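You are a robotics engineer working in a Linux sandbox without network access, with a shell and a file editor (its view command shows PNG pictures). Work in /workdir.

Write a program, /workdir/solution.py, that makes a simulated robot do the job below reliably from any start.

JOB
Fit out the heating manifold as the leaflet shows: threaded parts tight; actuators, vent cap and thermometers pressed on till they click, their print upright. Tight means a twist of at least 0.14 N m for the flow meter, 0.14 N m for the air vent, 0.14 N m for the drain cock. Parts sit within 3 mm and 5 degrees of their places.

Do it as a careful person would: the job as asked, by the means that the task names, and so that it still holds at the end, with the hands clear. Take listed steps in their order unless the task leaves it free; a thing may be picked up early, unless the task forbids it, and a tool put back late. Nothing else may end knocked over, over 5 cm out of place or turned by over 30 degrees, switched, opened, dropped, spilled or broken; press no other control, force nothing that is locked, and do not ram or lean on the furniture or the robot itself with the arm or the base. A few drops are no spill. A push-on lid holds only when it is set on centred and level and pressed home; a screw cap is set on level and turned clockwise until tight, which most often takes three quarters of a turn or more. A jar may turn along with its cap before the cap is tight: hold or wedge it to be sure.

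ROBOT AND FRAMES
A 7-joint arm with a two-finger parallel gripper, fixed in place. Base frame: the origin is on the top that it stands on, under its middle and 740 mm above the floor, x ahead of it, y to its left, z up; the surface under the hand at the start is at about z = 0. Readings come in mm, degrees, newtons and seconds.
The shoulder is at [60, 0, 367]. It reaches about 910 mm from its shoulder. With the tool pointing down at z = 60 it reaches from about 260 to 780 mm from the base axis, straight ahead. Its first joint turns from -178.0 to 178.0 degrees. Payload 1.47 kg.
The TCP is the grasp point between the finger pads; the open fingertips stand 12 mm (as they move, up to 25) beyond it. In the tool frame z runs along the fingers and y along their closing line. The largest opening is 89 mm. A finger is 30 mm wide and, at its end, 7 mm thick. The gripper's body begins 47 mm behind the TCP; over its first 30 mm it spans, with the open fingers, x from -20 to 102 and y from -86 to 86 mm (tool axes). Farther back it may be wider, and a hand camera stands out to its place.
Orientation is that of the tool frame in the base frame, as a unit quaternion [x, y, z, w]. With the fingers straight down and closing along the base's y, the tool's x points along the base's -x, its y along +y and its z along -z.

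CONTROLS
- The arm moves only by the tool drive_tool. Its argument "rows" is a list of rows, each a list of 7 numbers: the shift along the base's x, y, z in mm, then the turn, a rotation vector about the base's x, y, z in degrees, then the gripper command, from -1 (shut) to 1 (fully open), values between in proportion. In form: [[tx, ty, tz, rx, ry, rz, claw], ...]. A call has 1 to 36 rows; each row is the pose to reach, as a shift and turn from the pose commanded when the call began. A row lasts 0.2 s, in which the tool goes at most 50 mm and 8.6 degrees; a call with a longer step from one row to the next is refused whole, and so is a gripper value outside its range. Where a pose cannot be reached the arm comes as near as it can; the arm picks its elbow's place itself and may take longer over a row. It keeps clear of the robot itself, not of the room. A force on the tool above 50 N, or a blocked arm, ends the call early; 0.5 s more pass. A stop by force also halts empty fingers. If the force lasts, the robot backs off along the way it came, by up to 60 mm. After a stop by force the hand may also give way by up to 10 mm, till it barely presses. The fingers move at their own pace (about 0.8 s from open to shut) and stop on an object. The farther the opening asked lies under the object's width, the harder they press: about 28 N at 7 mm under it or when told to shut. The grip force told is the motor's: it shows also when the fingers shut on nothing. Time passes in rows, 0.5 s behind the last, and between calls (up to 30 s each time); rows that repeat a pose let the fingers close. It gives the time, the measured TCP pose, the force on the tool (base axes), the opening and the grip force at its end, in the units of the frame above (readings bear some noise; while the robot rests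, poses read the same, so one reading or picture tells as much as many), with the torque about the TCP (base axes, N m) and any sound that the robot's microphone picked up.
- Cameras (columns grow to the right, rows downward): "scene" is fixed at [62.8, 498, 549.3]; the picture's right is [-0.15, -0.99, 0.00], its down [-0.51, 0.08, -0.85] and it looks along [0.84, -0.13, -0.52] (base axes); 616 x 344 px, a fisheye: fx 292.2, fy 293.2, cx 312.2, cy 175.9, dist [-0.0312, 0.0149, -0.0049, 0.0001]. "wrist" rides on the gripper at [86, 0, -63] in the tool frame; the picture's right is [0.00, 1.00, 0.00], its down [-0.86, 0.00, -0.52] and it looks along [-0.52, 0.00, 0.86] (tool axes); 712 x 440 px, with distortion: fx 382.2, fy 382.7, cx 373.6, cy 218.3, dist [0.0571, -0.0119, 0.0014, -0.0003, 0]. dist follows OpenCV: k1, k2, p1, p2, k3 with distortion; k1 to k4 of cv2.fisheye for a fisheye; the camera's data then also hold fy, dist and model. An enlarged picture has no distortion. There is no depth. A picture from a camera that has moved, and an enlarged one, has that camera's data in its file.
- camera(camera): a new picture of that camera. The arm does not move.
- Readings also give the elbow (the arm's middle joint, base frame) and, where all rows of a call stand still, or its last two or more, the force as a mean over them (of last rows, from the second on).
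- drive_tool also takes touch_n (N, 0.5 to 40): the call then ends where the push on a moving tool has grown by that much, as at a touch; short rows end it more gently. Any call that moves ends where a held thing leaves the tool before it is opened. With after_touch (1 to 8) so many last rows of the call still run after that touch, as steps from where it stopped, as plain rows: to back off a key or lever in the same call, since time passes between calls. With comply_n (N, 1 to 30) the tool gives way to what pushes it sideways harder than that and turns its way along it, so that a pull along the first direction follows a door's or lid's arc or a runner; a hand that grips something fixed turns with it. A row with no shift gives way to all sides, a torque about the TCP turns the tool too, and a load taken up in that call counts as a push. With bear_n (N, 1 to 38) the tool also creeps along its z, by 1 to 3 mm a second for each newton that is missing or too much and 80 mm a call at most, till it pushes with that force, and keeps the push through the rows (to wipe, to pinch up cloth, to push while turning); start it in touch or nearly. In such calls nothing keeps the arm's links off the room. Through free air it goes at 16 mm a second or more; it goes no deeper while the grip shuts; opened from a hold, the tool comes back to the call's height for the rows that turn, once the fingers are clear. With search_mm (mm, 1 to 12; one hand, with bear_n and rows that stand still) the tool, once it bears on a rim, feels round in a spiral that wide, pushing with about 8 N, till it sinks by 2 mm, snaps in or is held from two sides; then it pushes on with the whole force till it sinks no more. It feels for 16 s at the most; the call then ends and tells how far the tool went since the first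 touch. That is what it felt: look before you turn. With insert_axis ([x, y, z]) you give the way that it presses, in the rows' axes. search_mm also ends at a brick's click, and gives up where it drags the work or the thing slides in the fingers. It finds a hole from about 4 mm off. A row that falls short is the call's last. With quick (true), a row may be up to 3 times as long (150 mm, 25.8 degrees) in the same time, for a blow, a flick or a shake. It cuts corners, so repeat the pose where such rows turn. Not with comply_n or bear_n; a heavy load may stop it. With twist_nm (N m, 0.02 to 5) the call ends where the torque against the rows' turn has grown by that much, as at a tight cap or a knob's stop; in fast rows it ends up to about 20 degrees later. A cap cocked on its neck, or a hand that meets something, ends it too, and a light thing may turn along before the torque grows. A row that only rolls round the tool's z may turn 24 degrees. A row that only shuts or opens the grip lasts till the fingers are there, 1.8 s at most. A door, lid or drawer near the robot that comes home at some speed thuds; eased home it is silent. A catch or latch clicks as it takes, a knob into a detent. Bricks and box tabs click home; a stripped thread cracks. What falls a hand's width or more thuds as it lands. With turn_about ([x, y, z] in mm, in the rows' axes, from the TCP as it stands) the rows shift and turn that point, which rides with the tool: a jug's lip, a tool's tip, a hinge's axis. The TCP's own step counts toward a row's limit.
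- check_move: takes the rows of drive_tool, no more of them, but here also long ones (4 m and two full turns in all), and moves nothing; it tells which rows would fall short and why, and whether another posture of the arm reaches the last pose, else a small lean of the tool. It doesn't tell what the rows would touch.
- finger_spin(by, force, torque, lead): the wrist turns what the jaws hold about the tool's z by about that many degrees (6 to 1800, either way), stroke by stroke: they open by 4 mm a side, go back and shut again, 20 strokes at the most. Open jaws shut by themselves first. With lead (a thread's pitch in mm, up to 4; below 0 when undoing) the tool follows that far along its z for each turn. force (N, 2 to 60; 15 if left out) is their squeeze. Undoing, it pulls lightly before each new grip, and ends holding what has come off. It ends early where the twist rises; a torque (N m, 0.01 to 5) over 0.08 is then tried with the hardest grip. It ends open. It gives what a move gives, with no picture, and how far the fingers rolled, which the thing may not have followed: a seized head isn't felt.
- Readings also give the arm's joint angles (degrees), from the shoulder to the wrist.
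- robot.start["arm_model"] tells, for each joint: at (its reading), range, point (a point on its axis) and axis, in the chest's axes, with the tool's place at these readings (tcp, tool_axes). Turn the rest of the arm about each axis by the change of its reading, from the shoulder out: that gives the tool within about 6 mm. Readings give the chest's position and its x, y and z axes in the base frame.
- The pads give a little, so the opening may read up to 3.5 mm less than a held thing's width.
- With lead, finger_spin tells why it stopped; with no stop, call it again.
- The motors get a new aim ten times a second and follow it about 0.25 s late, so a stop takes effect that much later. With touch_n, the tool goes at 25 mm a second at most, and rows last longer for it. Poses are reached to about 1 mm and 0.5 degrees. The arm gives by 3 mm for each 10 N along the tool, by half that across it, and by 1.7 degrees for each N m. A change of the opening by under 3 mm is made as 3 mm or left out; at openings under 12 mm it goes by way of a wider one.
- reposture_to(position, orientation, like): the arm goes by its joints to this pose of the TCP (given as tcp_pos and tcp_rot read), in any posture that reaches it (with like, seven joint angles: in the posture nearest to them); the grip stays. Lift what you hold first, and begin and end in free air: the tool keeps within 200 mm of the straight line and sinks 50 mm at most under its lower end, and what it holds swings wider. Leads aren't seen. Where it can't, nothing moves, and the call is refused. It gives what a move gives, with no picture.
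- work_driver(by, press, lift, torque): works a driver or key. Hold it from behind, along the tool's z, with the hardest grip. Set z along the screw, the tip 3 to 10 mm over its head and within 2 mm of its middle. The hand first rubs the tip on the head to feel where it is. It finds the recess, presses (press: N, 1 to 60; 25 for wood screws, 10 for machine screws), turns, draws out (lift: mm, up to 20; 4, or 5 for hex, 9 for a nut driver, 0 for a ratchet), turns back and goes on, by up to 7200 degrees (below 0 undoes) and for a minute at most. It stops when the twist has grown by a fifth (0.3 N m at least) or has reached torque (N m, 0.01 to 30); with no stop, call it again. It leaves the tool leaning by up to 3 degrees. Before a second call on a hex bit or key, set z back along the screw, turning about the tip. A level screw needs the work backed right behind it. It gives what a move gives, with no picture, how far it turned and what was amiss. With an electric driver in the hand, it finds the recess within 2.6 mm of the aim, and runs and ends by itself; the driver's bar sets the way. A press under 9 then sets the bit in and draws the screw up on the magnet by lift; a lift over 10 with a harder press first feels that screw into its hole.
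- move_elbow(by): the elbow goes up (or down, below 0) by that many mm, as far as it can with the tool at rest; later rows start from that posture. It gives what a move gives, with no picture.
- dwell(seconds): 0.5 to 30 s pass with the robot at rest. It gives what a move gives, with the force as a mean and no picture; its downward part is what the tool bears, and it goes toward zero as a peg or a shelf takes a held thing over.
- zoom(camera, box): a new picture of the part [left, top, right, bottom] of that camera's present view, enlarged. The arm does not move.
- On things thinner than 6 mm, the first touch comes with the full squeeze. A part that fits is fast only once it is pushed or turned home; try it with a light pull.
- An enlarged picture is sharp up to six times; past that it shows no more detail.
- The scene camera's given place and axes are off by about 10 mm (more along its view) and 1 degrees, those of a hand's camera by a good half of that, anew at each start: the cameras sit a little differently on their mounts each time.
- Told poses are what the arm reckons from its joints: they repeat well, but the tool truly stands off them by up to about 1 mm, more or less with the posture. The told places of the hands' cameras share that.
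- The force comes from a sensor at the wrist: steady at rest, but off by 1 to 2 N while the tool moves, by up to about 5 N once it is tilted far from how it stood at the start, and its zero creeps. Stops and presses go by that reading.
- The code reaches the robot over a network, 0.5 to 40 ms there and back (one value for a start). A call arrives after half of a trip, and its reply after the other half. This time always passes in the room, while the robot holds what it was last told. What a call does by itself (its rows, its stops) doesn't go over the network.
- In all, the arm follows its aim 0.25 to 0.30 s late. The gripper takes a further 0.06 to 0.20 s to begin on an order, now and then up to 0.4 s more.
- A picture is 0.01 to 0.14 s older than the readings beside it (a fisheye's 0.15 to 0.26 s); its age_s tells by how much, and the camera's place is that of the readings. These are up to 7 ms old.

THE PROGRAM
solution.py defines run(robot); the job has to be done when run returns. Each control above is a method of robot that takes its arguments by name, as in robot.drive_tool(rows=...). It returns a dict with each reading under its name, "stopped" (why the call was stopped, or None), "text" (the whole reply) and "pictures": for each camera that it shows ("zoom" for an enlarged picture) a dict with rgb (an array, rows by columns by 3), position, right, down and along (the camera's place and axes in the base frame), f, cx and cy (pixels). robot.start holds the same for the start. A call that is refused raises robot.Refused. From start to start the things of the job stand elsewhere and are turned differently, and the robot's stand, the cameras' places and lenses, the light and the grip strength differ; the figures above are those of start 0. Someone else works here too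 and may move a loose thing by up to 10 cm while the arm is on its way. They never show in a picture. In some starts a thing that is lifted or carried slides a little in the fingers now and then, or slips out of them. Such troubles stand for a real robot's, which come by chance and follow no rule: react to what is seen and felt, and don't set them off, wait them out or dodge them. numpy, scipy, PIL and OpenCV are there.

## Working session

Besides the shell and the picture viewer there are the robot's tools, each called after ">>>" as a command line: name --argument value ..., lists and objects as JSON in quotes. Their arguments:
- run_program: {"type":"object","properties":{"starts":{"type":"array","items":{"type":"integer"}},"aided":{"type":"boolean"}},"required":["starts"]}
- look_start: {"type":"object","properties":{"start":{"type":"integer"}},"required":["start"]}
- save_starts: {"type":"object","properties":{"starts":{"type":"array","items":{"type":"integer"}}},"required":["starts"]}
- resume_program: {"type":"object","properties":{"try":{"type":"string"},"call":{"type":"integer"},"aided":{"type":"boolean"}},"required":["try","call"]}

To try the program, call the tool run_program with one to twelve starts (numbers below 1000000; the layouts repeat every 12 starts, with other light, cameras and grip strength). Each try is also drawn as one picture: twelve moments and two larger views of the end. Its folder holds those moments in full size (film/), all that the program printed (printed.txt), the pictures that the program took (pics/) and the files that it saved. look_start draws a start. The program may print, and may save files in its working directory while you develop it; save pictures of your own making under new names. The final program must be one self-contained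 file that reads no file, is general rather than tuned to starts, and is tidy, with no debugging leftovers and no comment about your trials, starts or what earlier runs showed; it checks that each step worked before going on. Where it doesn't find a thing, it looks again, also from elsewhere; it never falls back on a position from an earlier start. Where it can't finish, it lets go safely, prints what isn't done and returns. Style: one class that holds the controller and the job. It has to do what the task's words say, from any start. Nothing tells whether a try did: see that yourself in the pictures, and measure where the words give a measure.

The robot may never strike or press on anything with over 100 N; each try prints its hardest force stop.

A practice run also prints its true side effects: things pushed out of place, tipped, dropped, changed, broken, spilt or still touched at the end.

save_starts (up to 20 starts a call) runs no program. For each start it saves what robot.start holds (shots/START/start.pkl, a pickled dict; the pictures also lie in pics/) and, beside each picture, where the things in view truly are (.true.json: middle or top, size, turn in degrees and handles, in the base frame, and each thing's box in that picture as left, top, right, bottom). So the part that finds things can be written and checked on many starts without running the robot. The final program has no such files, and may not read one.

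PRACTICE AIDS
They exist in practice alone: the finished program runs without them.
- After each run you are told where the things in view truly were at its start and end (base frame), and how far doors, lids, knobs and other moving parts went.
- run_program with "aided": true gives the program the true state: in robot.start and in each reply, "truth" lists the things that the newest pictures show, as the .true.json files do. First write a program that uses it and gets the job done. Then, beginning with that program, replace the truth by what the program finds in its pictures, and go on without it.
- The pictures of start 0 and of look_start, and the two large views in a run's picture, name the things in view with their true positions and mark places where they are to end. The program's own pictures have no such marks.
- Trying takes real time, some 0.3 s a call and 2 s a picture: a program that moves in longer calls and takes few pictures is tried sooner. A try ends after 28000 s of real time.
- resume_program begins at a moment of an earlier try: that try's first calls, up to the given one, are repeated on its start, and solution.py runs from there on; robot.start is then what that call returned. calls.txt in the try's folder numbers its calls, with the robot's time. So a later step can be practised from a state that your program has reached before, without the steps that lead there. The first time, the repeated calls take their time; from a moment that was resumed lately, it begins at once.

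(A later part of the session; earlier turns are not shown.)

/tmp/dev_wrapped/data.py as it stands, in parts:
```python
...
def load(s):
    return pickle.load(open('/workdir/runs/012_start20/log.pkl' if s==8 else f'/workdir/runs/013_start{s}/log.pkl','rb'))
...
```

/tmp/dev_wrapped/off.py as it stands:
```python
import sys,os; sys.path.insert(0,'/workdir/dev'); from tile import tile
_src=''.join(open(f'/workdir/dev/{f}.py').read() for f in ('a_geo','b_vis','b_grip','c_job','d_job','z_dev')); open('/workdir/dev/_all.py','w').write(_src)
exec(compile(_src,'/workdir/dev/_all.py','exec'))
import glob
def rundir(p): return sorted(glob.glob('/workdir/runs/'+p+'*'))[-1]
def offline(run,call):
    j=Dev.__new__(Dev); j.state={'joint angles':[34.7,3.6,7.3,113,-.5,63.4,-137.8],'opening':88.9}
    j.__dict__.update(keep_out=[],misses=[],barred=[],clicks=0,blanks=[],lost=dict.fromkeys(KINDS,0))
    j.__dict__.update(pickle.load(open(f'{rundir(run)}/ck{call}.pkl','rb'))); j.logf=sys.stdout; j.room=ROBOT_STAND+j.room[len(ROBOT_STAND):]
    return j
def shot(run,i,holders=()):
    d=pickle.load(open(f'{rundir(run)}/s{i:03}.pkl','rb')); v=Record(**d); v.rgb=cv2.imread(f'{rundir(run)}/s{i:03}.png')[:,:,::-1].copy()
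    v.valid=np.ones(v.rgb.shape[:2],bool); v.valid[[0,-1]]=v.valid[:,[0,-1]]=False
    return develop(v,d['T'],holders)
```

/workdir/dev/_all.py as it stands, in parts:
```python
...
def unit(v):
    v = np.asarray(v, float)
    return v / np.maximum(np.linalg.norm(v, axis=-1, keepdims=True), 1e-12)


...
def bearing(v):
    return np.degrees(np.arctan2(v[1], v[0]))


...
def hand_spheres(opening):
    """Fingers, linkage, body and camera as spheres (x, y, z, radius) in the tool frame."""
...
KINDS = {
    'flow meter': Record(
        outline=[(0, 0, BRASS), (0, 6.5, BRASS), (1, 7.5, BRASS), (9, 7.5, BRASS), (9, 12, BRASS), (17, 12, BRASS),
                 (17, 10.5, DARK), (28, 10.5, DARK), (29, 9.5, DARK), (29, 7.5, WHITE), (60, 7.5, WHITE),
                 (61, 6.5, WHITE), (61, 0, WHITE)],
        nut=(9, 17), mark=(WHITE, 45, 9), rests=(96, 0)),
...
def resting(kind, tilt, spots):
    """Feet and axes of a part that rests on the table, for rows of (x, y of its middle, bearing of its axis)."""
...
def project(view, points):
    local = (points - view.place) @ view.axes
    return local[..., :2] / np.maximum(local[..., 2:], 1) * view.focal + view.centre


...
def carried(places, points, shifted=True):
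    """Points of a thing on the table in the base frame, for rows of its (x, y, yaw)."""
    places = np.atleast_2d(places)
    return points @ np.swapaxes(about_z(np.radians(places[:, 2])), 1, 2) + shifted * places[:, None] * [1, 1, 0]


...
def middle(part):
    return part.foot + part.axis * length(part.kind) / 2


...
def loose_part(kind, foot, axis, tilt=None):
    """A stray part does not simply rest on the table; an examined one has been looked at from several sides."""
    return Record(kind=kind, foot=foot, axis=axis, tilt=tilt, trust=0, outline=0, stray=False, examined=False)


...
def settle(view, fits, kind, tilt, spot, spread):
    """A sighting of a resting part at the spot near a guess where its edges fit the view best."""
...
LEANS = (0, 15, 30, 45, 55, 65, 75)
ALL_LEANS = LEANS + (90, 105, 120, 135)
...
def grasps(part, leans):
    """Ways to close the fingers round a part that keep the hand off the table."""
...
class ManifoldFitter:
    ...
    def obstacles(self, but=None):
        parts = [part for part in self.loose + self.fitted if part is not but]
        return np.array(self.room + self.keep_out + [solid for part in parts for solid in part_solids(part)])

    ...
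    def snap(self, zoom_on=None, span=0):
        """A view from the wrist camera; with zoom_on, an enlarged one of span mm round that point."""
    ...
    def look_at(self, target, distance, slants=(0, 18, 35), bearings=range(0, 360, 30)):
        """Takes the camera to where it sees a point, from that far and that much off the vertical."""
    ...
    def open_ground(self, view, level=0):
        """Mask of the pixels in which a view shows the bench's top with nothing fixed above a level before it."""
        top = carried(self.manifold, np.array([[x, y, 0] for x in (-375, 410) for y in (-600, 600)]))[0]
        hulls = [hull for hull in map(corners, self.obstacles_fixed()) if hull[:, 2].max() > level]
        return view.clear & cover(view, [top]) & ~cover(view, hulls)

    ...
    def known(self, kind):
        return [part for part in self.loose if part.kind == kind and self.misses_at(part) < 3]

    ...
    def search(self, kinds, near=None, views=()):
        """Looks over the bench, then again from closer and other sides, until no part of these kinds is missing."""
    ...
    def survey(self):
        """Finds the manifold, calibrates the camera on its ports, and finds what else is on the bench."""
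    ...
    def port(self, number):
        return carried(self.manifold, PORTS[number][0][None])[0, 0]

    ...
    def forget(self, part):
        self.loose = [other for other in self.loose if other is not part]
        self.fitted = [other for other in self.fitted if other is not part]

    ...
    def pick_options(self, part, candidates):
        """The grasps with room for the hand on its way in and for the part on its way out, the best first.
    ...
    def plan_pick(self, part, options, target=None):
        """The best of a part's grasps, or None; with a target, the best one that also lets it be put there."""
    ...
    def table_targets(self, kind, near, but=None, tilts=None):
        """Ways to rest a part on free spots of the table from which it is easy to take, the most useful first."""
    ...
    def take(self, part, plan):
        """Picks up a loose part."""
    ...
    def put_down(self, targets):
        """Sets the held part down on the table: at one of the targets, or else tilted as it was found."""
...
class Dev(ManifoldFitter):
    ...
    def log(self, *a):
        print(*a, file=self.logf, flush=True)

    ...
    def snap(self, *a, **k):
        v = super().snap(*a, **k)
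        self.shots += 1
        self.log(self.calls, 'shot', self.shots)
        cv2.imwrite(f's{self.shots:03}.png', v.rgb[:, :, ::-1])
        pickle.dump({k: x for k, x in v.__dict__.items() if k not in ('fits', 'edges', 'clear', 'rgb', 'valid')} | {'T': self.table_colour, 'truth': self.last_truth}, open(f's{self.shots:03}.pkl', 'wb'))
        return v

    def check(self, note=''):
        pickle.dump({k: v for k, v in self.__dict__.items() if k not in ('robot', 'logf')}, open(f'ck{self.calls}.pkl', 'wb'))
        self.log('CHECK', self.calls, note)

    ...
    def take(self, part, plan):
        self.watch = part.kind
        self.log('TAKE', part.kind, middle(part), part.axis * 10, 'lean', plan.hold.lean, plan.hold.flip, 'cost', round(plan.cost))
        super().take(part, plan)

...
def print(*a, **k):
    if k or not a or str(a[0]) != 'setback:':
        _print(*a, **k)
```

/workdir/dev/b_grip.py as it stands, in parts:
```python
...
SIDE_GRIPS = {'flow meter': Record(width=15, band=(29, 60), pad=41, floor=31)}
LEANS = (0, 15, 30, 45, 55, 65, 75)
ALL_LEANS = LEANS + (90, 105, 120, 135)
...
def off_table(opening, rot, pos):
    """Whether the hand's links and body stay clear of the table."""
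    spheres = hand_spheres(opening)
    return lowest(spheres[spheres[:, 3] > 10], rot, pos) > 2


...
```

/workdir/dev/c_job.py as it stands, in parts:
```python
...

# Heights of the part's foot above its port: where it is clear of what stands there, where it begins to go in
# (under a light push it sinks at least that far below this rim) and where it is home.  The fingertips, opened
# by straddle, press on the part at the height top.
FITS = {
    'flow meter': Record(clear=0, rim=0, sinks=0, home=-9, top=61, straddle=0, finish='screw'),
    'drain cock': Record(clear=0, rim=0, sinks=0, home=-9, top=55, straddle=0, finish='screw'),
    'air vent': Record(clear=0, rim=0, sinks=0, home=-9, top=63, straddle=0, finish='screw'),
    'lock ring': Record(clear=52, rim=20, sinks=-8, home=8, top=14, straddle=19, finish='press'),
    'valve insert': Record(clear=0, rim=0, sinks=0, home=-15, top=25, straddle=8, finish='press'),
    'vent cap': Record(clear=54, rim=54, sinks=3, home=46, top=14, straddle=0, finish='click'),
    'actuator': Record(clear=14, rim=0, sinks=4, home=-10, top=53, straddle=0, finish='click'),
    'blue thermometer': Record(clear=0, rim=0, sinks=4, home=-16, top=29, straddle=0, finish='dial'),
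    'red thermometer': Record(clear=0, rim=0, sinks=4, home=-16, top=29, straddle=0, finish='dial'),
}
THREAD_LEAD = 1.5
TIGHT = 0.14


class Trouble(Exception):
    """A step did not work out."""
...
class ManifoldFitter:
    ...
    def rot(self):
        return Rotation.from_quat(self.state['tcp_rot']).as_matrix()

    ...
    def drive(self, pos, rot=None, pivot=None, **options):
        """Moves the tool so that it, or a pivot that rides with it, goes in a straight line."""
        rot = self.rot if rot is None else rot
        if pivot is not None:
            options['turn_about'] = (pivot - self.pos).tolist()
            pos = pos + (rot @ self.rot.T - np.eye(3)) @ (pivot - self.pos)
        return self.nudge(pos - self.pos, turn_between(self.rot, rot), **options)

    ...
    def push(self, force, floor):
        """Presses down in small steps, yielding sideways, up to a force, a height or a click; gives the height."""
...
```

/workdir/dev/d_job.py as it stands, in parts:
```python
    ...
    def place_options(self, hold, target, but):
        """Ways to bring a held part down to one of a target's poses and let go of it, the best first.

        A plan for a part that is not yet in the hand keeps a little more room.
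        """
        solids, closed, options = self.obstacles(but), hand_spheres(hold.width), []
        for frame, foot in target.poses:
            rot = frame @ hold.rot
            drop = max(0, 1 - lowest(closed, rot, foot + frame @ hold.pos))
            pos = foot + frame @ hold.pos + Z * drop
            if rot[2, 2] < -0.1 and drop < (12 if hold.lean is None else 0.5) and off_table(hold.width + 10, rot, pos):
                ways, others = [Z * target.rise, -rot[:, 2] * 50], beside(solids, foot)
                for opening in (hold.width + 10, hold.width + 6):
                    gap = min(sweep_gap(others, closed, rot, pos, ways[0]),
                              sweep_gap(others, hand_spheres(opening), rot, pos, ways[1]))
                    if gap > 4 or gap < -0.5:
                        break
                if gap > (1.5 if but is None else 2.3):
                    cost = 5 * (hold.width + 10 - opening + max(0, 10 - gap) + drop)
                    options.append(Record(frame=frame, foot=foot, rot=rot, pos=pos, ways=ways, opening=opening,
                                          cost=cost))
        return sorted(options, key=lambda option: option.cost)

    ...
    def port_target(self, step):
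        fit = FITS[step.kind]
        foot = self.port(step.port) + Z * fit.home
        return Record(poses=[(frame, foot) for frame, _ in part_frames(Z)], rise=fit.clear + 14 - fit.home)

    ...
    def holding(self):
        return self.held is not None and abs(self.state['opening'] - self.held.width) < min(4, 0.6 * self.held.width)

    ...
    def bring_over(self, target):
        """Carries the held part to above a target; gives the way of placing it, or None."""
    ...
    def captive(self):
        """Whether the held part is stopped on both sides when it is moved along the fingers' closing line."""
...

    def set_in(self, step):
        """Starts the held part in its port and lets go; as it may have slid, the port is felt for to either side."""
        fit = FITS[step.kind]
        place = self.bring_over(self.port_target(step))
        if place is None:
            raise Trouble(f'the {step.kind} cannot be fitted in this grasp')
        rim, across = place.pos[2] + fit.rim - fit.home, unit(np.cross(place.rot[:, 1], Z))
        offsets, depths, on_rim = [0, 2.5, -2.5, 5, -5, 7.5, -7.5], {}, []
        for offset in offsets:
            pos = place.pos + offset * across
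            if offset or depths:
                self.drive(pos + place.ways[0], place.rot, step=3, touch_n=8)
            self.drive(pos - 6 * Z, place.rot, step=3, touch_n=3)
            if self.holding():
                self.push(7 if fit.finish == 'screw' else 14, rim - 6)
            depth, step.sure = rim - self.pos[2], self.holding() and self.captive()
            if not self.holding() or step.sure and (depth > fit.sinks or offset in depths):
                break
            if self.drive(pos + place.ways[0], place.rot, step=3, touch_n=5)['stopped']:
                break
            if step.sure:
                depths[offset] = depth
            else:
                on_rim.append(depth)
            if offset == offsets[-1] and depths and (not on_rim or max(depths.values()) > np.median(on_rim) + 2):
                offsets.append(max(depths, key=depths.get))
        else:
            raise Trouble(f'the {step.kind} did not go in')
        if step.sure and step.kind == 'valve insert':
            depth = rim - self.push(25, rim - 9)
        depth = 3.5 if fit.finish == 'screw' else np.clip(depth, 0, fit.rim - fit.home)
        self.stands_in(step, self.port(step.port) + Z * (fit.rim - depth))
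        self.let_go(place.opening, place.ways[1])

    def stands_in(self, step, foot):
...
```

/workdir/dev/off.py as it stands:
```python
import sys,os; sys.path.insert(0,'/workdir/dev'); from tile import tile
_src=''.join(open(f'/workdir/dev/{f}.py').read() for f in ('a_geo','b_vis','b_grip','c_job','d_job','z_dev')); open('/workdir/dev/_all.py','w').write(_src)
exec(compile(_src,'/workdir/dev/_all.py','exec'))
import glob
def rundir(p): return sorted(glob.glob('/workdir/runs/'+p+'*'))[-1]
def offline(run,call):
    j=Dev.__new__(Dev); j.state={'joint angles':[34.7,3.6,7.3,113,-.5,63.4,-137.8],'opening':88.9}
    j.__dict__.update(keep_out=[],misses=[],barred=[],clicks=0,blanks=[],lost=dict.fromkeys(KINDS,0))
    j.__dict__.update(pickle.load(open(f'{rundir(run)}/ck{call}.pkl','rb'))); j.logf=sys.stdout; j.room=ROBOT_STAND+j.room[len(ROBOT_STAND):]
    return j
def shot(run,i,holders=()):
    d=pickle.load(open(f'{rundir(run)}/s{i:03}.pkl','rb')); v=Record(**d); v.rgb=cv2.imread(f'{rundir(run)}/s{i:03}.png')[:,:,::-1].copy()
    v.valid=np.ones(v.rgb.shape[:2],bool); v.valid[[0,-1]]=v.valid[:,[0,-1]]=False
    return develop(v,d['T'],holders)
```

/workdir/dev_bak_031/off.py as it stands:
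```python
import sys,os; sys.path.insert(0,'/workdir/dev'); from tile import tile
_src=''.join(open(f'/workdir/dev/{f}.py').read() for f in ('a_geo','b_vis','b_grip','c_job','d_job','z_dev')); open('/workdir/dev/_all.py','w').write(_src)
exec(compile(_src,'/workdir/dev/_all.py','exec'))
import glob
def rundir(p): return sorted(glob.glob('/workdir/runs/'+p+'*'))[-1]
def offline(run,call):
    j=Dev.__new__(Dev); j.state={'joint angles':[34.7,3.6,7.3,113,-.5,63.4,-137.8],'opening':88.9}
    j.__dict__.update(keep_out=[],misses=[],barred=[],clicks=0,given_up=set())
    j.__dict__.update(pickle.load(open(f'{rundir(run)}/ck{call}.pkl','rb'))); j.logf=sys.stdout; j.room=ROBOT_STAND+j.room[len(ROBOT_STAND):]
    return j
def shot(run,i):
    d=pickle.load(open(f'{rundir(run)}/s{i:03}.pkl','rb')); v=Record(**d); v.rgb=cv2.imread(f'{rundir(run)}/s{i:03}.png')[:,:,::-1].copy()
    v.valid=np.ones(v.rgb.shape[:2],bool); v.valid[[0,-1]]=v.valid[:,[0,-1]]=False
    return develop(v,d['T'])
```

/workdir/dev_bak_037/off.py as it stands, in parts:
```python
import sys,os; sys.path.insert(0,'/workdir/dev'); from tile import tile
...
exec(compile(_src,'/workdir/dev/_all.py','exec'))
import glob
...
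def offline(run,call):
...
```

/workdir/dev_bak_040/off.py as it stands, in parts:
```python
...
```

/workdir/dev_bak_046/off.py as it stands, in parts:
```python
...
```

```bash
cd /workdir; python3 - <<'E'
p='dev/d_job.py'; s=open(p).read()
a=s.index("    def set_in(self, step):"); b=s.index("        if step.sure and step.kind == 'valve insert':")
new='''    def set_in(self, step):
        """Starts the held part in its port and lets go.

        As the part may have slid in the fingers, the port is felt for all round; a spot at which the part is held
        but seems too high is the port if the part stands higher still on both sides of it.
        """
        fit = FITS[step.kind]
        place = self.bring_over(self.port_target(step))
        if place is None:
            raise Trouble(f'the {step.kind} cannot be fitted in this grasp')
        rim, across = place.pos[2] + fit.rim - fit.home, unit(np.cross(place.rot[:, 1], Z))
        spots, depths, caught = list(PROBES), {}, []
        while spots:
            spot = spots.pop(0)
            pos = place.pos + spot[0] * across + spot[1] * np.cross(Z, across)
            if depths:
                self.drive(pos + place.ways[0], place.rot, step=3, touch_n=8)
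            self.drive(pos - 6 * Z, place.rot, step=3, touch_n=3)
            if self.holding():
                self.push(fit.start, rim - 6)
            depth = rim - self.pos[2]
            step.sure = self.holding() and self.captive() and np.linalg.norm((self.pos - pos)[:2]) < 3
            if not self.holding() or step.sure and (depth > fit.sinks or spot in depths):
                break
            if self.drive(pos + place.ways[0], place.rot, step=3, touch_n=5)['stopped']:
                break
            caught += [spot] * bool(step.sure and spot not in depths)
            depths[spot] = depth
            best = max(caught, key=depths.get, default=None)
            if best and {1, -1} <= {np.sign(other[0] - best[0]) for other in depths if depths[other] < depths[best] - 2}:
                spots, caught = [best] + spots, []
        else:
            raise Trouble(f'the {step.kind} did not go in')
'''
s=s[:a]+new+s[b:]; open(p,'w').write(s)
p='dev/c_job.py'; s=open(p).read()
a=s.index("# Heights of the part's foot above its port"); b=s.index("THREAD_LEAD = 1.5")
new='''# Heights of the part's foot above its port: where it is clear of what stands there, where it begins to go in
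# (pushed with the force start, it sinks at least that far below this rim) and where it is home.  The fingertips,
# opened by straddle, press on the part at the height top.
FITS = {
    'flow meter': Record(clear=0, rim=0, start=7, sinks=0, home=-9, top=61, straddle=0, finish='screw'),
    'drain cock': Record(clear=0, rim=0, start=7, sinks=0, home=-9, top=55, straddle=0, finish='screw'),
    'air vent': Record(clear=0, rim=0, start=7, sinks=0, home=-9, top=63, straddle=0, finish='screw'),
    'lock ring': Record(clear=52, rim=20, start=14, sinks=-8, home=8, top=14, straddle=19, finish='press'),
    'valve insert': Record(clear=0, rim=0, start=14, sinks=0, home=-15, top=25, straddle=8, finish='press'),
    'vent cap': Record(clear=54, rim=54, start=10, sinks=3, home=46, top=14, straddle=0, finish='click'),
    'actuator': Record(clear=14, rim=0, start=14, sinks=4, home=-10, top=53, straddle=0, finish='click'),
    'blue thermometer': Record(clear=0, rim=0, start=14, sinks=4, home=-16, top=29, straddle=0, finish='dial'),
    'red thermometer': Record(clear=0, rim=0, start=14, sinks=4, home=-16, top=29, straddle=0, finish='dial'),
}
# Where a port is felt for, across and along the fingers' closing line.
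PROBES = [(0, 0), (2.5, 0), (-2.5, 0), (0, 2), (0, -2), (5, 0), (-5, 0), (2.5, 2), (-2.5, -2), (2.5, -2), (-2.5, 2),
          (7.5, 0), (-7.5, 0)]
'''
s=s[:a]+new+s[b:]; open(p,'w').write(s)
E
cat dev/drops.py dev/e9.py; python3 - <<'E'
import pickle,glob
for f in glob.glob('/workdir/runs/036*/drops.pkl'):
    for d in pickle.load(open(f,'rb')):
        if d[0] in('lock ring','vent cap'): print(f[14:-10],d[0],{k:v for k,v in (d[1] or {}).items() if k not in('box','name')},d[2:])
E
```

```text
exec(open('/workdir/dev/off.py').read())
import re
def samples():
    n=0
    for run in ('036_start12','036_start16','036_start13'):
        j=offline(run,int(re.search(r'CHECK (\d+) surveyed',open(rundir(run)+'/log.txt').read())[1])); j.loose=[]
        for kind,t,first,mid,last in pickle.load(open(rundir(run)+'/drops.pkl','rb')):
            yield n,run,j,kind,t,mid-1,range(mid,last+1); n+=1


def run(robot):
    j = Dev(robot); j.survey(); rng = np.random.default_rng(int(abs(j.manifold[1] + 7 * j.mount[0] * 100)))
    out = []; seen = []; j.check('surveyed')
    for step in [j.steps[k] for k in rng.permutation(17)]:
        try:
            parts = j.known(step.kind)
            plans = [(p, j.plan_pick(p, j.pick_options(p, grasps(p, LEANS)))) for p in parts]
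            plans = [(p, pl) for p, pl in plans if pl]
            if not plans: continue
            j.take(*min(plans, key=lambda x: x[1].total))
            others = [middle(p) for p in j.loose if p.kind == step.kind] + [c for k, c in seen if k == step.kind]
            for _ in range(12):
                mode = rng.choice(['holder', 'holder', 'edge', 'edge', 'bars', 'bars', 'side'])
                h = j.holders[rng.integers(len(j.holders))]
                if mode == 'holder': at = h[:3] + h[3:12].reshape(3, 3) @ np.r_[rng.uniform(-.7, .7, 2) * h[12:14], 28]
                elif mode == 'edge':
                    e = rng.uniform(-1, 1, 2); e /= np.abs(e).max(); at = h[:3] + h[3:12].reshape(3, 3) @ np.r_[e * h[12:14], 28]
                elif mode == 'bars': at = carried(j.manifold, np.array([[rng.uniform(-55, 55), rng.uniform(-150, 150), 100]]))[0, 0]
                else: at = carried(j.manifold, np.array([[rng.choice([-88, 88]), rng.choice([-90, 90]) + rng.uniform(-25, 25), 60]]))[0, 0]
                if any(np.linalg.norm((at - c)[:2]) < 45 for _, c in seen): continue
                axes = [Z] if rng.random() < .5 else [heading(b) for b in range(0, 360, 45)]
                target = Record(poses=[(f, at + Z * 15 * (a[2] < .5)) for a in axes for f, _ in part_frames(a)], rise=15)
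                if j.plan_place(j.held, target, j.joints) and j.bring_over(target): break
            j.held = None; j.set_fingers(88); j.call('dwell', seconds=2); j.nudge(Z * 60)
            first = j.shots + 1; T = []
            for b in (0, 1):
                if T: break
                v = j.look_at(at * [1, 1, 0] + Z * 12, 300, (0, 18, 35), range(180 * b, 180 * b + 360 - 180 * b, 30)) or j.snap()
                T = [t for t in j.last_truth if step.kind in t['name'] and all(np.linalg.norm(np.array(t['centre']) - c) > 8 for c in others)]
            if not T:
                j.log('DROP', step.kind, at, 'LOST'); continue
            t = min(T, key=lambda t: np.linalg.norm(np.array(t['centre']) - at)); c = np.array(t['centre'], float)
            local = turn(-Z * j.manifold[2]) @ (c - j.manifold * [1, 1, 0])
            j.log('DROP', step.kind, mode, at, 'to', c, 'local', local, 'tilt', t['tilt'])
            seen.append((step.kind, c)); mid = j.shots + 1
            for b in (0, 120, 240): j.look_at(c + Z * 8, 190, (25, 15, 35, 5), range(b - 30, b + 31, 30))
            j.room = j.room + [cylinder(c, Z, -10, 15, 18)]
            out.append((step.kind, t, first, mid, j.shots)); pickle.dump(out, open('drops.pkl', 'wb'))
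        except (Trouble, robot.Refused) as e:
            j.log('TROUBLE', e); j.held = None; j.set_fingers(88); j.nudge(Z * 50)
036_start12 vent cap {'centre': [204.0, -123.0, 23.0], 'size': [15.0, 15.0, 14.0], 'yaw': -158.0, 'tilt': 0, 'foot_top_z': [16.0, 30.0]} (42, 43, 45)
036_start12 lock ring {'centre': [532.0, 164.0, 15.0], 'size': [29.0, 29.0, 14.0], 'yaw': -120.0, 'tilt': 90, 'foot_top_z': [0.0, 30.0]} (69, 70, 72)
036_start12 lock ring {'centre': [448.0, 71.0, 10.0], 'size': [29.0, 29.0, 14.0], 'yaw': 70.0, 'tilt': 10, 'foot_top_z': [-1.0, 20.0]} (75, 76, 78)
036_start12 lock ring {'centre': [610.0, 298.0, 14.0], 'size': [29.0, 29.0, 14.0], 'yaw': -21.0, 'tilt': 31, 'foot_top_z': [-2.0, 30.0]} (81, 82, 84)
036_start13 vent cap {'centre': [570.0, 28.0, 8.0], 'size': [15.0, 15.0, 14.0], 'yaw': -134.0, 'tilt': 90, 'foot_top_z': [-2.0, 17.0]} (15, 16, 18)
036_start13 lock ring {'centre': [339.0, -30.0, 10.0], 'size': [29.0, 29.0, 14.0], 'yaw': 176.0, 'tilt': 14, 'foot_top_z': [-1.0, 22.0]} (35, 36, 38)
036_start13 lock ring {'centre': [49.0, -306.0, 23.0], 'size': [29.0, 29.0, 14.0], 'yaw': -154.0, 'tilt': 0, 'foot_top_z': [16.0, 30.0]} (47, 48, 50)
036_start13 lock ring {'centre': [293.0, -62.0, 9.0], 'size': [29.0, 29.0, 14.0], 'yaw': 35.0, 'tilt': 172, 'foot_top_z': [0.0, 19.0]} (84, 85, 87)
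```

```bash
cd /workdir; cat > dev/t.py <<'E'
exec(open('/workdir/dev/off.py').read())
ims=[]
for run,ids,c in (('036_start13',(85,86,87),(293,-62,9)),('036_start13',(48,49,50),(49,-306,23)),('036_start12',(70,71,72),(532,164,15)),('036_start13',(16,17,18),(570,28,8))):
    for i in ids:
        v=shot(run,i); x,y=project(v,np.array(c,float)).astype(int); r=45 if c[2]!=8 else 28
        ims.append(cv2.resize(v.rgb[max(y-r,0):y+r,max(x-r,0):x+r],(270,270),interpolation=cv2.INTER_CUBIC))
cv2.imwrite('/workdir/v/a.png',np.vstack([np.hstack(ims[k:k+6]) for k in (0,6)])[:,:,::-1])
E
OMP_NUM_THREADS=1 python3 dev/t.py
```

```text
(no output)
```

View /workdir/v/a.png

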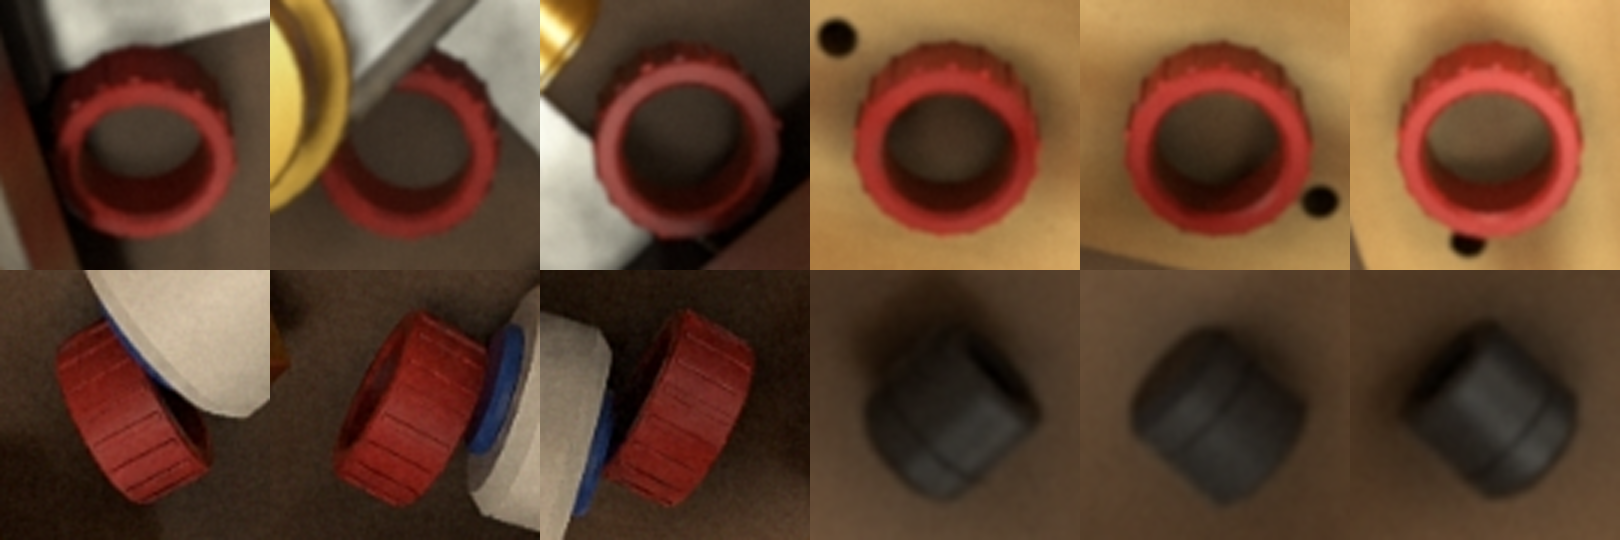

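```bash
cd /workdir; python3 - <<'E'
import json,glob,collections
c=collections.Counter()
for f in glob.glob('shots/*/pics/*.true.json')+glob.glob('shots/*/*.true.json'):
    d=json.load(open(f)); d=d if isinstance(d,list) else d.get('things') or d.get('truth') or []
    for t in d:
        if 'cap' in t['name']: c[t.get('tilt')]+=1
print(c)
E
cat > dev/e14.py <<'E'


class Turner(Dev):
    def locate(self, part, view):
        self.forget(part)
        again = settle(view, view.fits * self.open_ground(view), part.kind, part.tilt, np.r_[middle(part)[:2], bearing(part.axis)], 3)
        self.loose.append(again)
        return again

    def to_fit(self, kind):
        return super().to_fit(kind)


def run(robot):
    j = Turner(robot); j.survey(); j.check('surveyed'); j.watch = 'vent cap'; out = []
    for tilt in (90, 180, 90, 90, 0, None):
        part = j.known('vent cap')[0]
        part = j.locate(part, j.look_at(middle(part), 190, (0, 12, 25)))
        first = j.shots + 1
        for slants, ways in [((0, 12), range(0, 360, 30))] + [((40, 30, 50), side + np.array([0, 25, -25])) for side in (0, 90, 180, 270)]:
            if j.look_at(middle(part), 170, slants, ways) is not None:
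                j.snap(middle(part), 40)
        T = [t for t in j.last_truth if 'cap' in t['name']]
        out.append((part.foot, part.axis, part.tilt, T, first, j.shots)); pickle.dump(out, open('caps.pkl', 'wb'))
        j.log('CAP', middle(part), part.axis, T)
        if tilt is None: break
        options = j.pick_options(part, grasps(part, ALL_LEANS))
        for target in j.table_targets(part.kind, part.foot + j.random.normal(0, 150, 3) * [1, 1, 0], part, [tilt]):
            plan = j.plan_pick(part, options, target)
            if plan is not None:
                j.take(part, plan); j.put_down([target]); break
        else:
            j.log('NO WAY', tilt)
E
./m e14
```

```text
Counter({0: 44})
```

>>> run_program --starts '[109,14,4]' --aided true

```text
start 109: the program ran to its end; ended at 220 s after 188 calls; force stops 0; side effects: none; picture: runs/048_start109/film.png
truly, at the start (base frame, mm): lock ring middle [660.0, 201.0, 7.0], turned -86.0 degrees; lock ring middle [575.0, 282.0, 7.0], turned -37.0 degrees; lock ring middle [287.0, 58.0, 7.0], turned -70.0 degrees; flow meter middle [443.0, 203.0, 11.0], turned 75.0 degrees; flow meter middle [289.0, 272.0, 11.0], turned -77.0 degrees; valve actuator middle [215.0, -389.0, 20.0], turned -78.0 degrees; flow meter middle [328.0, 219.0, 11.0], turned 60.0 degrees; valve actuator middle [256.0, -295.0, 20.0], turned -148.0 degrees; red thermometer middle [91.0, -372.0, 15.0], turned -91.0 degrees; air vent middle [388.0, 84.0, 17.0], turned 152.0 degrees; vent cap middle [448.0, -52.0, 7.0], turned -167.0 degrees; drain cock middle [194.0, 238.0, 14.0], turned -169.0 degrees; meter holder middle [510.0, 105.0, 6.0], turned -135.0 degrees
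truly, at the end (base frame, mm): lock ring middle [660.0, 201.0, 7.0], turned -86.0 degrees; lock ring middle [575.0, 282.0, 7.0], turned -37.0 degrees; valve insert middle [155.0, -243.0, 15.0], turned -32.0 degrees; lock ring middle [287.0, 58.0, 7.0], turned -70.0 degrees; flow meter middle [443.0, 203.0, 11.0], turned 75.0 degrees; flow meter middle [289.0, 272.0, 11.0], turned -77.0 degrees; valve actuator middle [215.0, -389.0, 20.0], turned -78.0 degrees; flow meter middle [328.0, 219.0, 11.0], turned 60.0 degrees; valve actuator middle [256.0, -295.0, 20.0], turned -148.0 degrees; red thermometer middle [91.0, -372.0, 15.0], turned -91.0 degrees; air vent middle [388.0, 84.0, 17.0], turned 152.0 degrees; vent cap middle [705.0, 4.0, 7.0], turned -152.0 degrees; drain cock middle [194.0, 238.0, 14.0], turned -169.0 degrees; meter holder middle [510.0, 105.0, 6.0], turned -135.0 degrees; leaflet middle [484.0, -281.0, 133.0], turned -135.0 degrees

start 14: the program ran to its end; ended at 175 s after 148 calls; force stops 0; side effects: none; picture: runs/048_start14/film.png
truly, at the start (base frame, mm): lock ring middle [401.0, 488.0, 7.0], turned 137.0 degrees; valve insert middle [415.0, 118.0, 15.0], turned -84.0 degrees; lock ring middle [33.0, 383.0, 7.0], turned 162.0 degrees; lock ring middle [103.0, 636.0, 7.0], turned 112.0 degrees; valve insert middle [453.0, -194.0, 15.0], turned 26.0 degrees; flow meter middle [57.0, 258.0, 11.0], turned 82.0 degrees; valve actuator middle [336.0, 22.0, 20.0], turned -51.0 degrees; flow meter middle [106.0, 359.0, 11.0], turned -78.0 degrees; valve actuator middle [332.0, -150.0, 27.0], turned -114.0 degrees; flow meter middle [69.0, 447.0, 11.0], turned -31.0 degrees; valve actuator middle [411.0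, -106.0, 20.0], turned -57.0 degrees; red thermometer middle [368.0, 171.0, 15.0], turned -73.0 degrees; blue thermometer middle [228.0, -250.0, 15.0], turned 27.0 degrees; air vent middle [289.0, 718.0, 17.0], turned 61.0 degrees; vent cap middle [265.0, 656.0, 7.0], turned -129.0 degrees; drain cock middle [410.0, 384.0, 14.0], turned -97.0 degrees
truly, at the end (base frame, mm): lock ring middle [401.0, 488.0, 7.0], turned 137.0 degrees; valve insert middle [415.0, 118.0, 15.0], turned -84.0 degrees; lock ring middle [33.0, 383.0, 7.0], turned 162.0 degrees; lock ring middle [103.0, 636.0, 7.0], turned 112.0 degrees; valve insert middle [453.0, -194.0, 15.0], turned 26.0 degrees; flow meter middle [57.0, 258.0, 11.0], turned 82.0 degrees; valve actuator middle [336.0, 22.0, 20.0], turned -51.0 degrees; flow meter middle [106.0, 359.0, 11.0], turned -78.0 degrees; valve actuator middle [332.0, -150.0, 27.0], turned -114.0 degrees; flow meter middle [69.0, 447.0, 11.0], turned -31.0 degrees; valve actuator middle [411.0, -106.0, 20.0], turned -57.0 degrees; red thermometer middle [368.0, 171.0, 15.0], turned -73.0 degrees; blue thermometer middle [228.0, -250.0, 15.0], turned 27.0 degrees; air vent middle [289.0, 718.0, 17.0], turned 61.0 degrees; vent cap middle [-15.0, 570.0, 7.0], turned -100.0 degrees; drain cock middle [410.0, 384.0, 14.0], turned -97.0 degrees

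start 4: the program ran to its end; ended at 176 s after 119 calls; force stops 0; side effects: none; picture: runs/048_start4/film.png
truly, at the start (base frame, mm): lock ring middle [374.0, 563.0, 7.0], turned 87.0 degrees; valve insert middle [215.0, -259.0, 15.0], turned -55.0 degrees; lock ring middle [161.0, 531.0, 7.0], turned -127.0 degrees; valve insert middle [408.0, -6.0, 15.0], turned -171.0 degrees; lock ring middle [285.0, 392.0, 7.0], turned -3.0 degrees; valve insert middle [517.0, -204.0, 15.0], turned 146.0 degrees; valve actuator middle [448.0, -125.0, 20.0], turned 14.0 degrees; flow meter middle [161.0, 618.0, 11.0], turned -92.0 degrees; valve actuator middle [141.0, -255.0, 20.0], turned -123.0 degrees; flow meter middle [383.0, 390.0, 11.0], turned 125.0 degrees; valve actuator middle [348.0, -211.0, 27.0], turned -95.0 degrees; red thermometer middle [376.0, 118.0, 15.0], turned -105.0 degrees; blue thermometer middle [335.0, -6.0, 15.0], turned 6.0 degrees; air vent middle [123.0, 369.0, 17.0], turned 121.0 degrees; vent cap middle [419.0, 668.0, 7.0], turned -50.0 degrees; drain cock middle [385.0, 218.0, 14.0], turned -69.0 degrees
truly, at the end (base frame, mm): lock ring middle [374.0, 563.0, 7.0], turned 87.0 degrees; lock ring middle [161.0, 531.0, 7.0], turned -127.0 degrees; valve insert middle [408.0, -6.0, 15.0], turned -171.0 degrees; lock ring middle [285.0, 392.0, 7.0], turned -3.0 degrees; valve insert middle [517.0, -204.0, 15.0], turned 146.0 degrees; valve actuator middle [448.0, -125.0, 20.0], turned 14.0 degrees; flow meter middle [161.0, 618.0, 11.0], turned -92.0 degrees; flow meter middle [383.0, 390.0, 11.0], turned 125.0 degrees; red thermometer middle [376.0, 118.0, 15.0], turned -105.0 degrees; air vent middle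 [123.0, 369.0, 17.0], turned 121.0 degrees; vent cap middle [16.0, 629.0, 7.0], turned -21.0 degrees; drain cock middle [385.0, 218.0, 14.0], turned -69.0 degrees; meter holder middle [286.0, 535.0, 6.0], turned -90.0 degrees
```

```bash
cd /workdir; grep -h "NO WAY" runs/048*/log.txt; cat > dev/t.py <<'E'
exec(open('/workdir/dev/off.py').read())
rows=[]
for run in ('048_start109','048_start14','048_start4'):
    for n,(foot,axis,tilt,T,first,last) in enumerate(pickle.load(open(rundir(run)+'/caps.pkl','rb'))):
        print(run,n,np.round(foot+7*axis),np.round(axis,1),[(t['centre'],t['tilt']) for t in T],first,last)
        if n>2: continue
        ims=[]
        for i in range(first+1,last+1,2):
            v=shot(run,i); h,w=v.rgb.shape[:2]
            ims.append(cv2.resize(v.rgb[:,w//2-h//2:w//2+h//2],(170,170),interpolation=cv2.INTER_AREA))
        ims+=[0*ims[0]]*(5-len(ims)); rows.append(np.hstack(ims))
rows+=[0*rows[0]]*(len(rows)%2)
im=np.vstack([np.hstack(rows[k:k+2]) for k in range(0,len(rows),2)])
cv2.imwrite('/workdir/v/a.png',(255*(im[:,:,::-1]/255)**0.7).astype(np.uint8))
E
OMP_NUM_THREADS=1 python3 dev/t.py
```

```text
NO WAY 90
NO WAY 180
NO WAY 90
NO WAY 90
NO WAY 90
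NO WAY 180
NO WAY 90
NO WAY 90
NO WAY 90
NO WAY 180
NO WAY 90
NO WAY 90
048_start109 0 [449. -54.   7.] [0. 0. 1.] [([448.0, -52.0, 7.0], 0)] 17 26
048_start109 1 [449. -54.   7.] [0. 0. 1.] [([448.0, -52.0, 7.0], 0)] 28 37
048_start109 2 [449. -53.   7.] [0. 0. 1.] [([448.0, -52.0, 7.0], 0)] 39 48
048_start109 3 [449. -54.   7.] [0. 0. 1.] [([448.0, -52.0, 7.0], 0)] 50 59
048_start109 4 [449. -53.   7.] [0. 0. 1.] [([448.0, -52.0, 7.0], 0)] 61 70
048_start109 5 [706.   3.   7.] [0. 0. 1.] [([705.0, 4.0, 7.0], 0)] 73 82
048_start14 0 [264. 656.   7.] [0. 0. 1.] [([265.0, 656.0, 7.0], 0)] 15 24
048_start14 1 [264. 655.   7.] [0. 0. 1.] [([265.0, 656.0, 7.0], 0)] 26 35
048_start14 2 [265. 655.   7.] [0. 0. 1.] [([265.0, 656.0, 7.0], 0)] 37 46
048_start14 3 [264. 656.   7.] [0. 0. 1.] [([265.0, 656.0, 7.0], 0)] 48 57
048_start14 4 [264. 656.   7.] [0. 0. 1.] [([265.0, 656.0, 7.0], 0)] 59 68
048_start14 5 [-16. 569.   7.] [0. 0. 1.] [([-15.0, 570.0, 7.0], 0)] 71 80
048_start4 0 [419. 669.   7.] [0. 0. 1.] [([419.0, 668.0, 7.0], 0)] 15 20
048_start4 1 [419. 669.   7.] [0. 0. 1.] [([419.0, 668.0, 7.0], 0)] 22 27
048_start4 2 [419. 669.   7.] [0. 0. 1.] [([419.0, 668.0, 7.0], 0)] 29 34
048_start4 3 [419. 669.   7.] [0. 0. 1.] [([419.0, 668.0, 7.0], 0)] 36 41
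048_start4 4 [419. 668.   7.] [0. 0. 1.] [([419.0, 668.0, 7.0], 0)] 43 48
048_start4 5 [ 16. 630.   7.] [0. 0. 1.] [([16.0, 629.0, 7.0], 0)] 51 60
```

View /workdir/v/a.png

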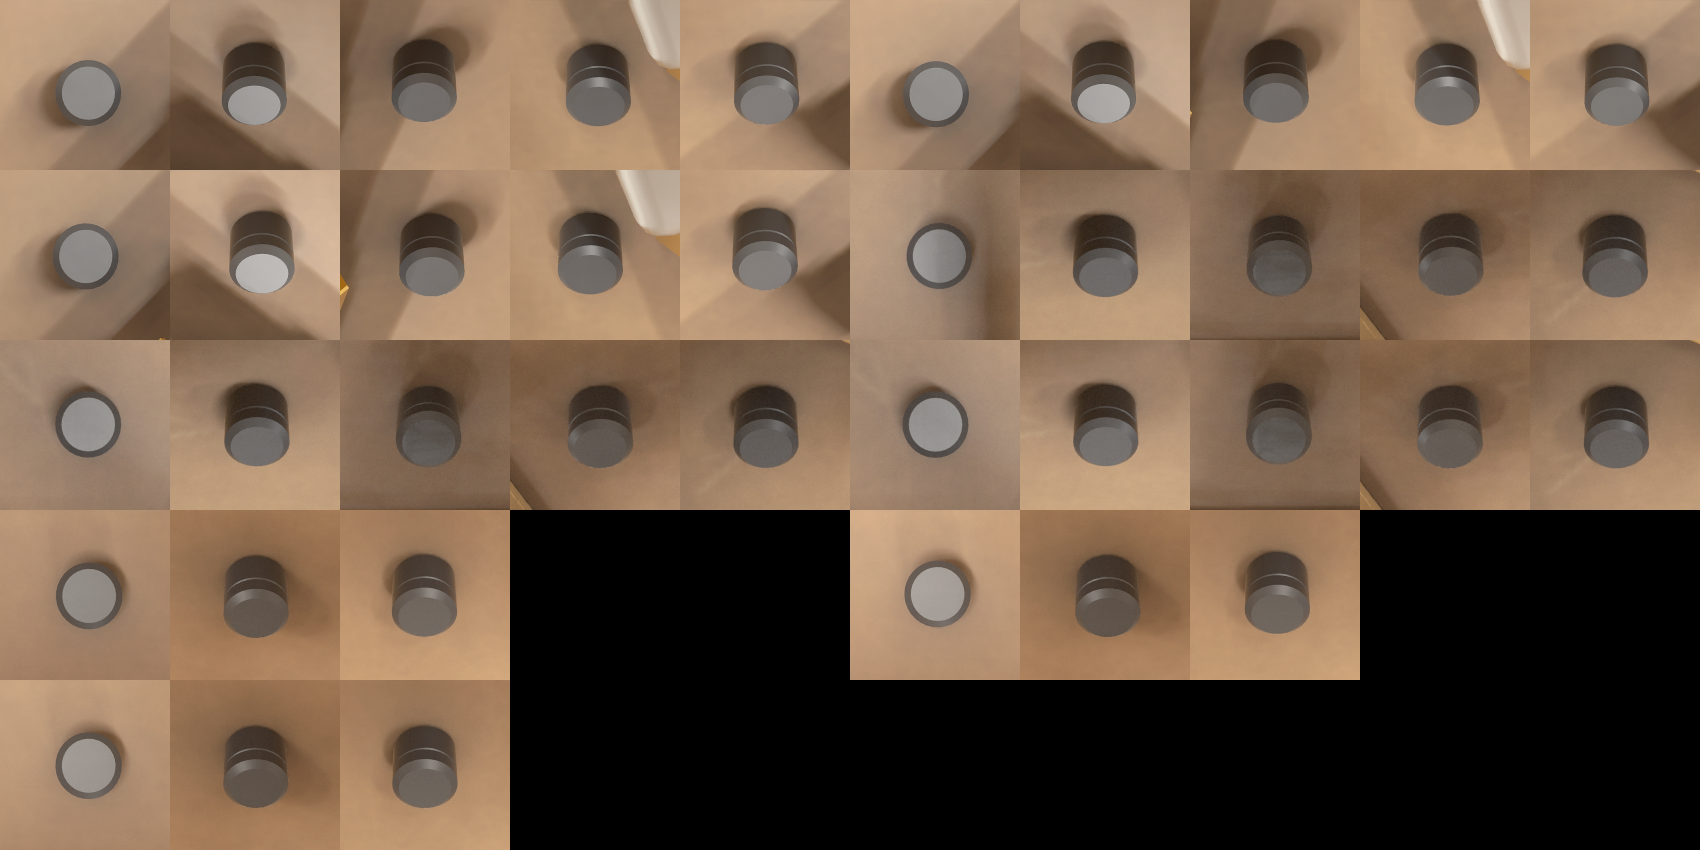

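```bash
cd /workdir; grep CHECK runs/048*/log.txt; cat > dev/t.py <<'E'
exec(open('/workdir/dev/off.py').read())
import re
run='048_start109'
j=offline(run,int(re.search(r'CHECK (\d+) surveyed',open(rundir(run)+'/log.txt').read())[1]))
j.state=dict(j.state); j.loose=[p for p in j.loose if p.kind!='vent cap']
j.fitted=[Record(kind=s.kind,foot=j.port(s.port)+Z*FITS[s.kind].home,axis=Z) for s in j.steps[:8]]
for kind in ('vent cap',):
  for tilt,way in ((90,0),(90,90),(90,180),(90,270),(180,0)):
    (foot,),(axis,)=resting(kind,tilt,np.array([[560.,-60,way]])); part=loose_part(kind,foot,axis,tilt); j.loose.append(part)
    G=list(grasps(part,ALL_LEANS)); print(tilt,way,'leans',sorted({g.hold.lean for g in G}))
    plan=j.plan_pick(part,j.pick_options(part,grasps(part,LEANS)),j.port_target(j.steps[8]))
    print('  direct',plan and (plan.hold.lean,round(plan.total)))
    options=j.pick_options(part,G)
    print('  aside',[(t.tilt,(lambda p:p and p.hold.lean)(j.plan_pick(part,options,t))) for t in j.table_targets(kind,part.foot,part)])
    j.loose.pop()
E
OMP_NUM_THREADS=1 python3 dev/t.py
```

```text
runs/048_start109/log.txt:CHECK 39 surveyed
runs/048_start14/log.txt:CHECK 27 surveyed
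runs/048_start4/log.txt:CHECK 27 surveyed
90 0 leans [90, 105, 120, 135]
  direct None
  aside [(0, None), (0, None), (0, None), (90, None), (90, None), (90, None)]
90 90 leans [90, 105, 120, 135]
  direct None
  aside [(0, None), (0, None), (0, None), (90, None), (90, None), (90, None)]
90 180 leans [90, 105, 120, 135]
  direct None
  aside [(0, None), (0, None), (0, None), (90, None), (90, None), (90, None)]
90 270 leans [90, 105, 120, 135]
  direct None
  aside [(0, None), (0, None), (0, None), (90, None), (90, None), (90, None)]
180 0 leans [120, 135]
  direct None
  aside [(0, None), (0, None), (0, None), (90, None), (90, None), (90, None)]
```

```bash
cd /workdir; grep -h "^TAKE" runs/03[59]*/log.txt runs/04[03]*/log.txt | sed -E 's/TAKE ([a-z ]*) \[.*lean ([0-9None]*) .*/\1 \2/' | sort | uniq -c | awk '{printf "%s; ",$0}' | tr -s ' '; echo
python3 - <<'E'
p='dev/b_grip.py'; s=open(p).read()
s=s.replace("LEANS = (0, 15, 30, 45, 55, 65, 75)","LEANS = (0, 15, 30, 45, 55, 65, 75, 81)"); open(p,'w').write(s)
p='dev/d_job.py'; s=open(p).read()
old="""            if rot[2, 2] < -0.1 and drop < (12 if hold.lean is None else 0.5) and off_table(hold.width + 10, rot, pos):
"""
new="""            if rot[2, 2] < -0.1 and drop < (12 if awkward else 0.5) and off_table(hold.width + 10, rot, pos):
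"""
assert old in s; s=s.replace(old,new)
old="""        A plan for a part that is not yet in the hand keeps a little more room.
        \"\"\"
        solids, closed, options = self.obstacles(but), hand_spheres(hold.width), []
"""
new="""        A plan for a part that is not yet in the hand keeps a little more room.  A part that is merely pinched, or
        held from below, may have to be let go just above the table.
        \"\"\"
        solids, closed, options = self.obstacles(but), hand_spheres(hold.width), []
        awkward = hold.lean is None or hold.lean > 110
"""
assert old in s; s=s.replace(old,new); open(p,'w').write(s)
E
cat > dev/t7.py <<'E'
exec(open('/workdir/dev/off.py').read())
import re
run=sys.argv[1]
j=offline(run,int(re.search(r'CHECK (\d+) surveyed',open(rundir(run)+'/log.txt').read())[1]))
j.state=dict(j.state); j.loose=[]
at=carried(j.manifold,np.array([[60.,-260,0]]))[0,0]
for k in map(int,sys.argv[2:]) if sys.argv[2:] else (1,4,6,7,8,10,13,15):
  step=j.steps[k]; kind=step.kind
  j.fitted=[Record(kind=s.kind,foot=j.port(s.port)+Z*FITS[s.kind].home,axis=Z) for s in j.steps[:k]]
  for tilt in KINDS[kind].rests[1:]:
    (foot,),(axis,)=resting(kind,tilt,np.array([[*at[:2],40.]])); part=loose_part(kind,foot,axis,tilt); j.loose.append(part)
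    plan=j.plan_pick(part,j.pick_options(part,grasps(part,LEANS)),j.port_target(step))
    out=plan and (plan.hold.lean,round(plan.total))
    if not plan:
        options=j.pick_options(part,grasps(part,ALL_LEANS))
        out=['aside']+[(t.tilt,(lambda p:p and p.hold.lean)(j.plan_pick(part,options,t))) for t in list(j.table_targets(kind,part.foot,part))[::3]]
    print(run,kind,tilt,out,flush=True)
    j.loose.pop()
E
for r in 048_start109 048_start14; do OMP_NUM_THREADS=1 python3 dev/t7.py $r & done; wait
```

```text
 2 actuator 0; 3 actuator 105; 1 actuator 120; 1 actuator 135; 1 actuator 30; 10 actuator 45; 12 actuator 55; 6 actuator 65; 3 actuator 75; 1 actuator 90; 1 actuator None; 1 air vent 0; 1 air vent 105; 2 air vent 45; 3 air vent 55; 3 air vent 65; 5 air vent 75; 3 air vent 90; 2 air vent None; 12 blue thermometer 0; 4 drain cock 45; 3 drain cock 55; 2 drain cock 65; 4 drain cock 75; 4 flow meter 105; 5 flow meter 45; 8 flow meter 55; 15 flow meter 65; 6 flow meter 75; 3 flow meter 90; 2 flow meter None; 30 lock ring 0; 4 lock ring 15; 4 lock ring 55; 8 red thermometer 0; 3 red thermometer 15; 6 valve insert 0; 17 valve insert 15; 13 valve insert 30; 2 valve insert 65; 1 valve insert 75; 2 valve insert 90; 4 valve insert None; 7 vent cap 0; 5 vent cap 15; 
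048_start14 flow meter 0 (0, 114)
048_start109 flow meter 0 (0, 123)
048_start14 lock ring 90 (55, 235)
048_start14 drain cock 180 ['aside', (87, 120)]
048_start109 lock ring 90 ['aside', (0, None), (90, 105)]
048_start109 drain cock 180 ['aside', (87, 120)]
048_start14 drain cock 0 (30, 76)
048_start109 drain cock 0 (0, 293)
048_start14 air vent 0 (0, 105)
048_start14 vent cap 90 (81, 250)
048_start109 air vent 0 (0, 94)
048_start109 vent cap 90 (81, 228)
048_start14 vent cap 180 ['aside', (0, None), (90, 120)]
048_start109 vent cap 180 ['aside', (0, None), (90, 120)]
048_start109 valve insert 74 (65, 194)
048_start14 valve insert 74 (45, 186)
048_start14 valve insert 90 (65, 308)
048_start14 actuator 0 (0, 130)
048_start109 valve insert 90 ['aside', (0, None), (90, 105)]
048_start14 actuator 180 ['aside', (0, None), (90, 120)]
048_start14 blue thermometer 44 (0, 149)
048_start109 actuator 0 (0, 269)
048_start14 blue thermometer 90 (55, 221)
048_start109 actuator 180 ['aside', (0, None), (90, 120)]
048_start14 blue thermometer 180 ['aside', (0, None), (90, 120)]
048_start109 blue thermometer 44 (45, 153)
048_start109 blue thermometer 90 (65, 219)
048_start109 blue thermometer 180 ['aside', (0, None), (90, 120)]
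```

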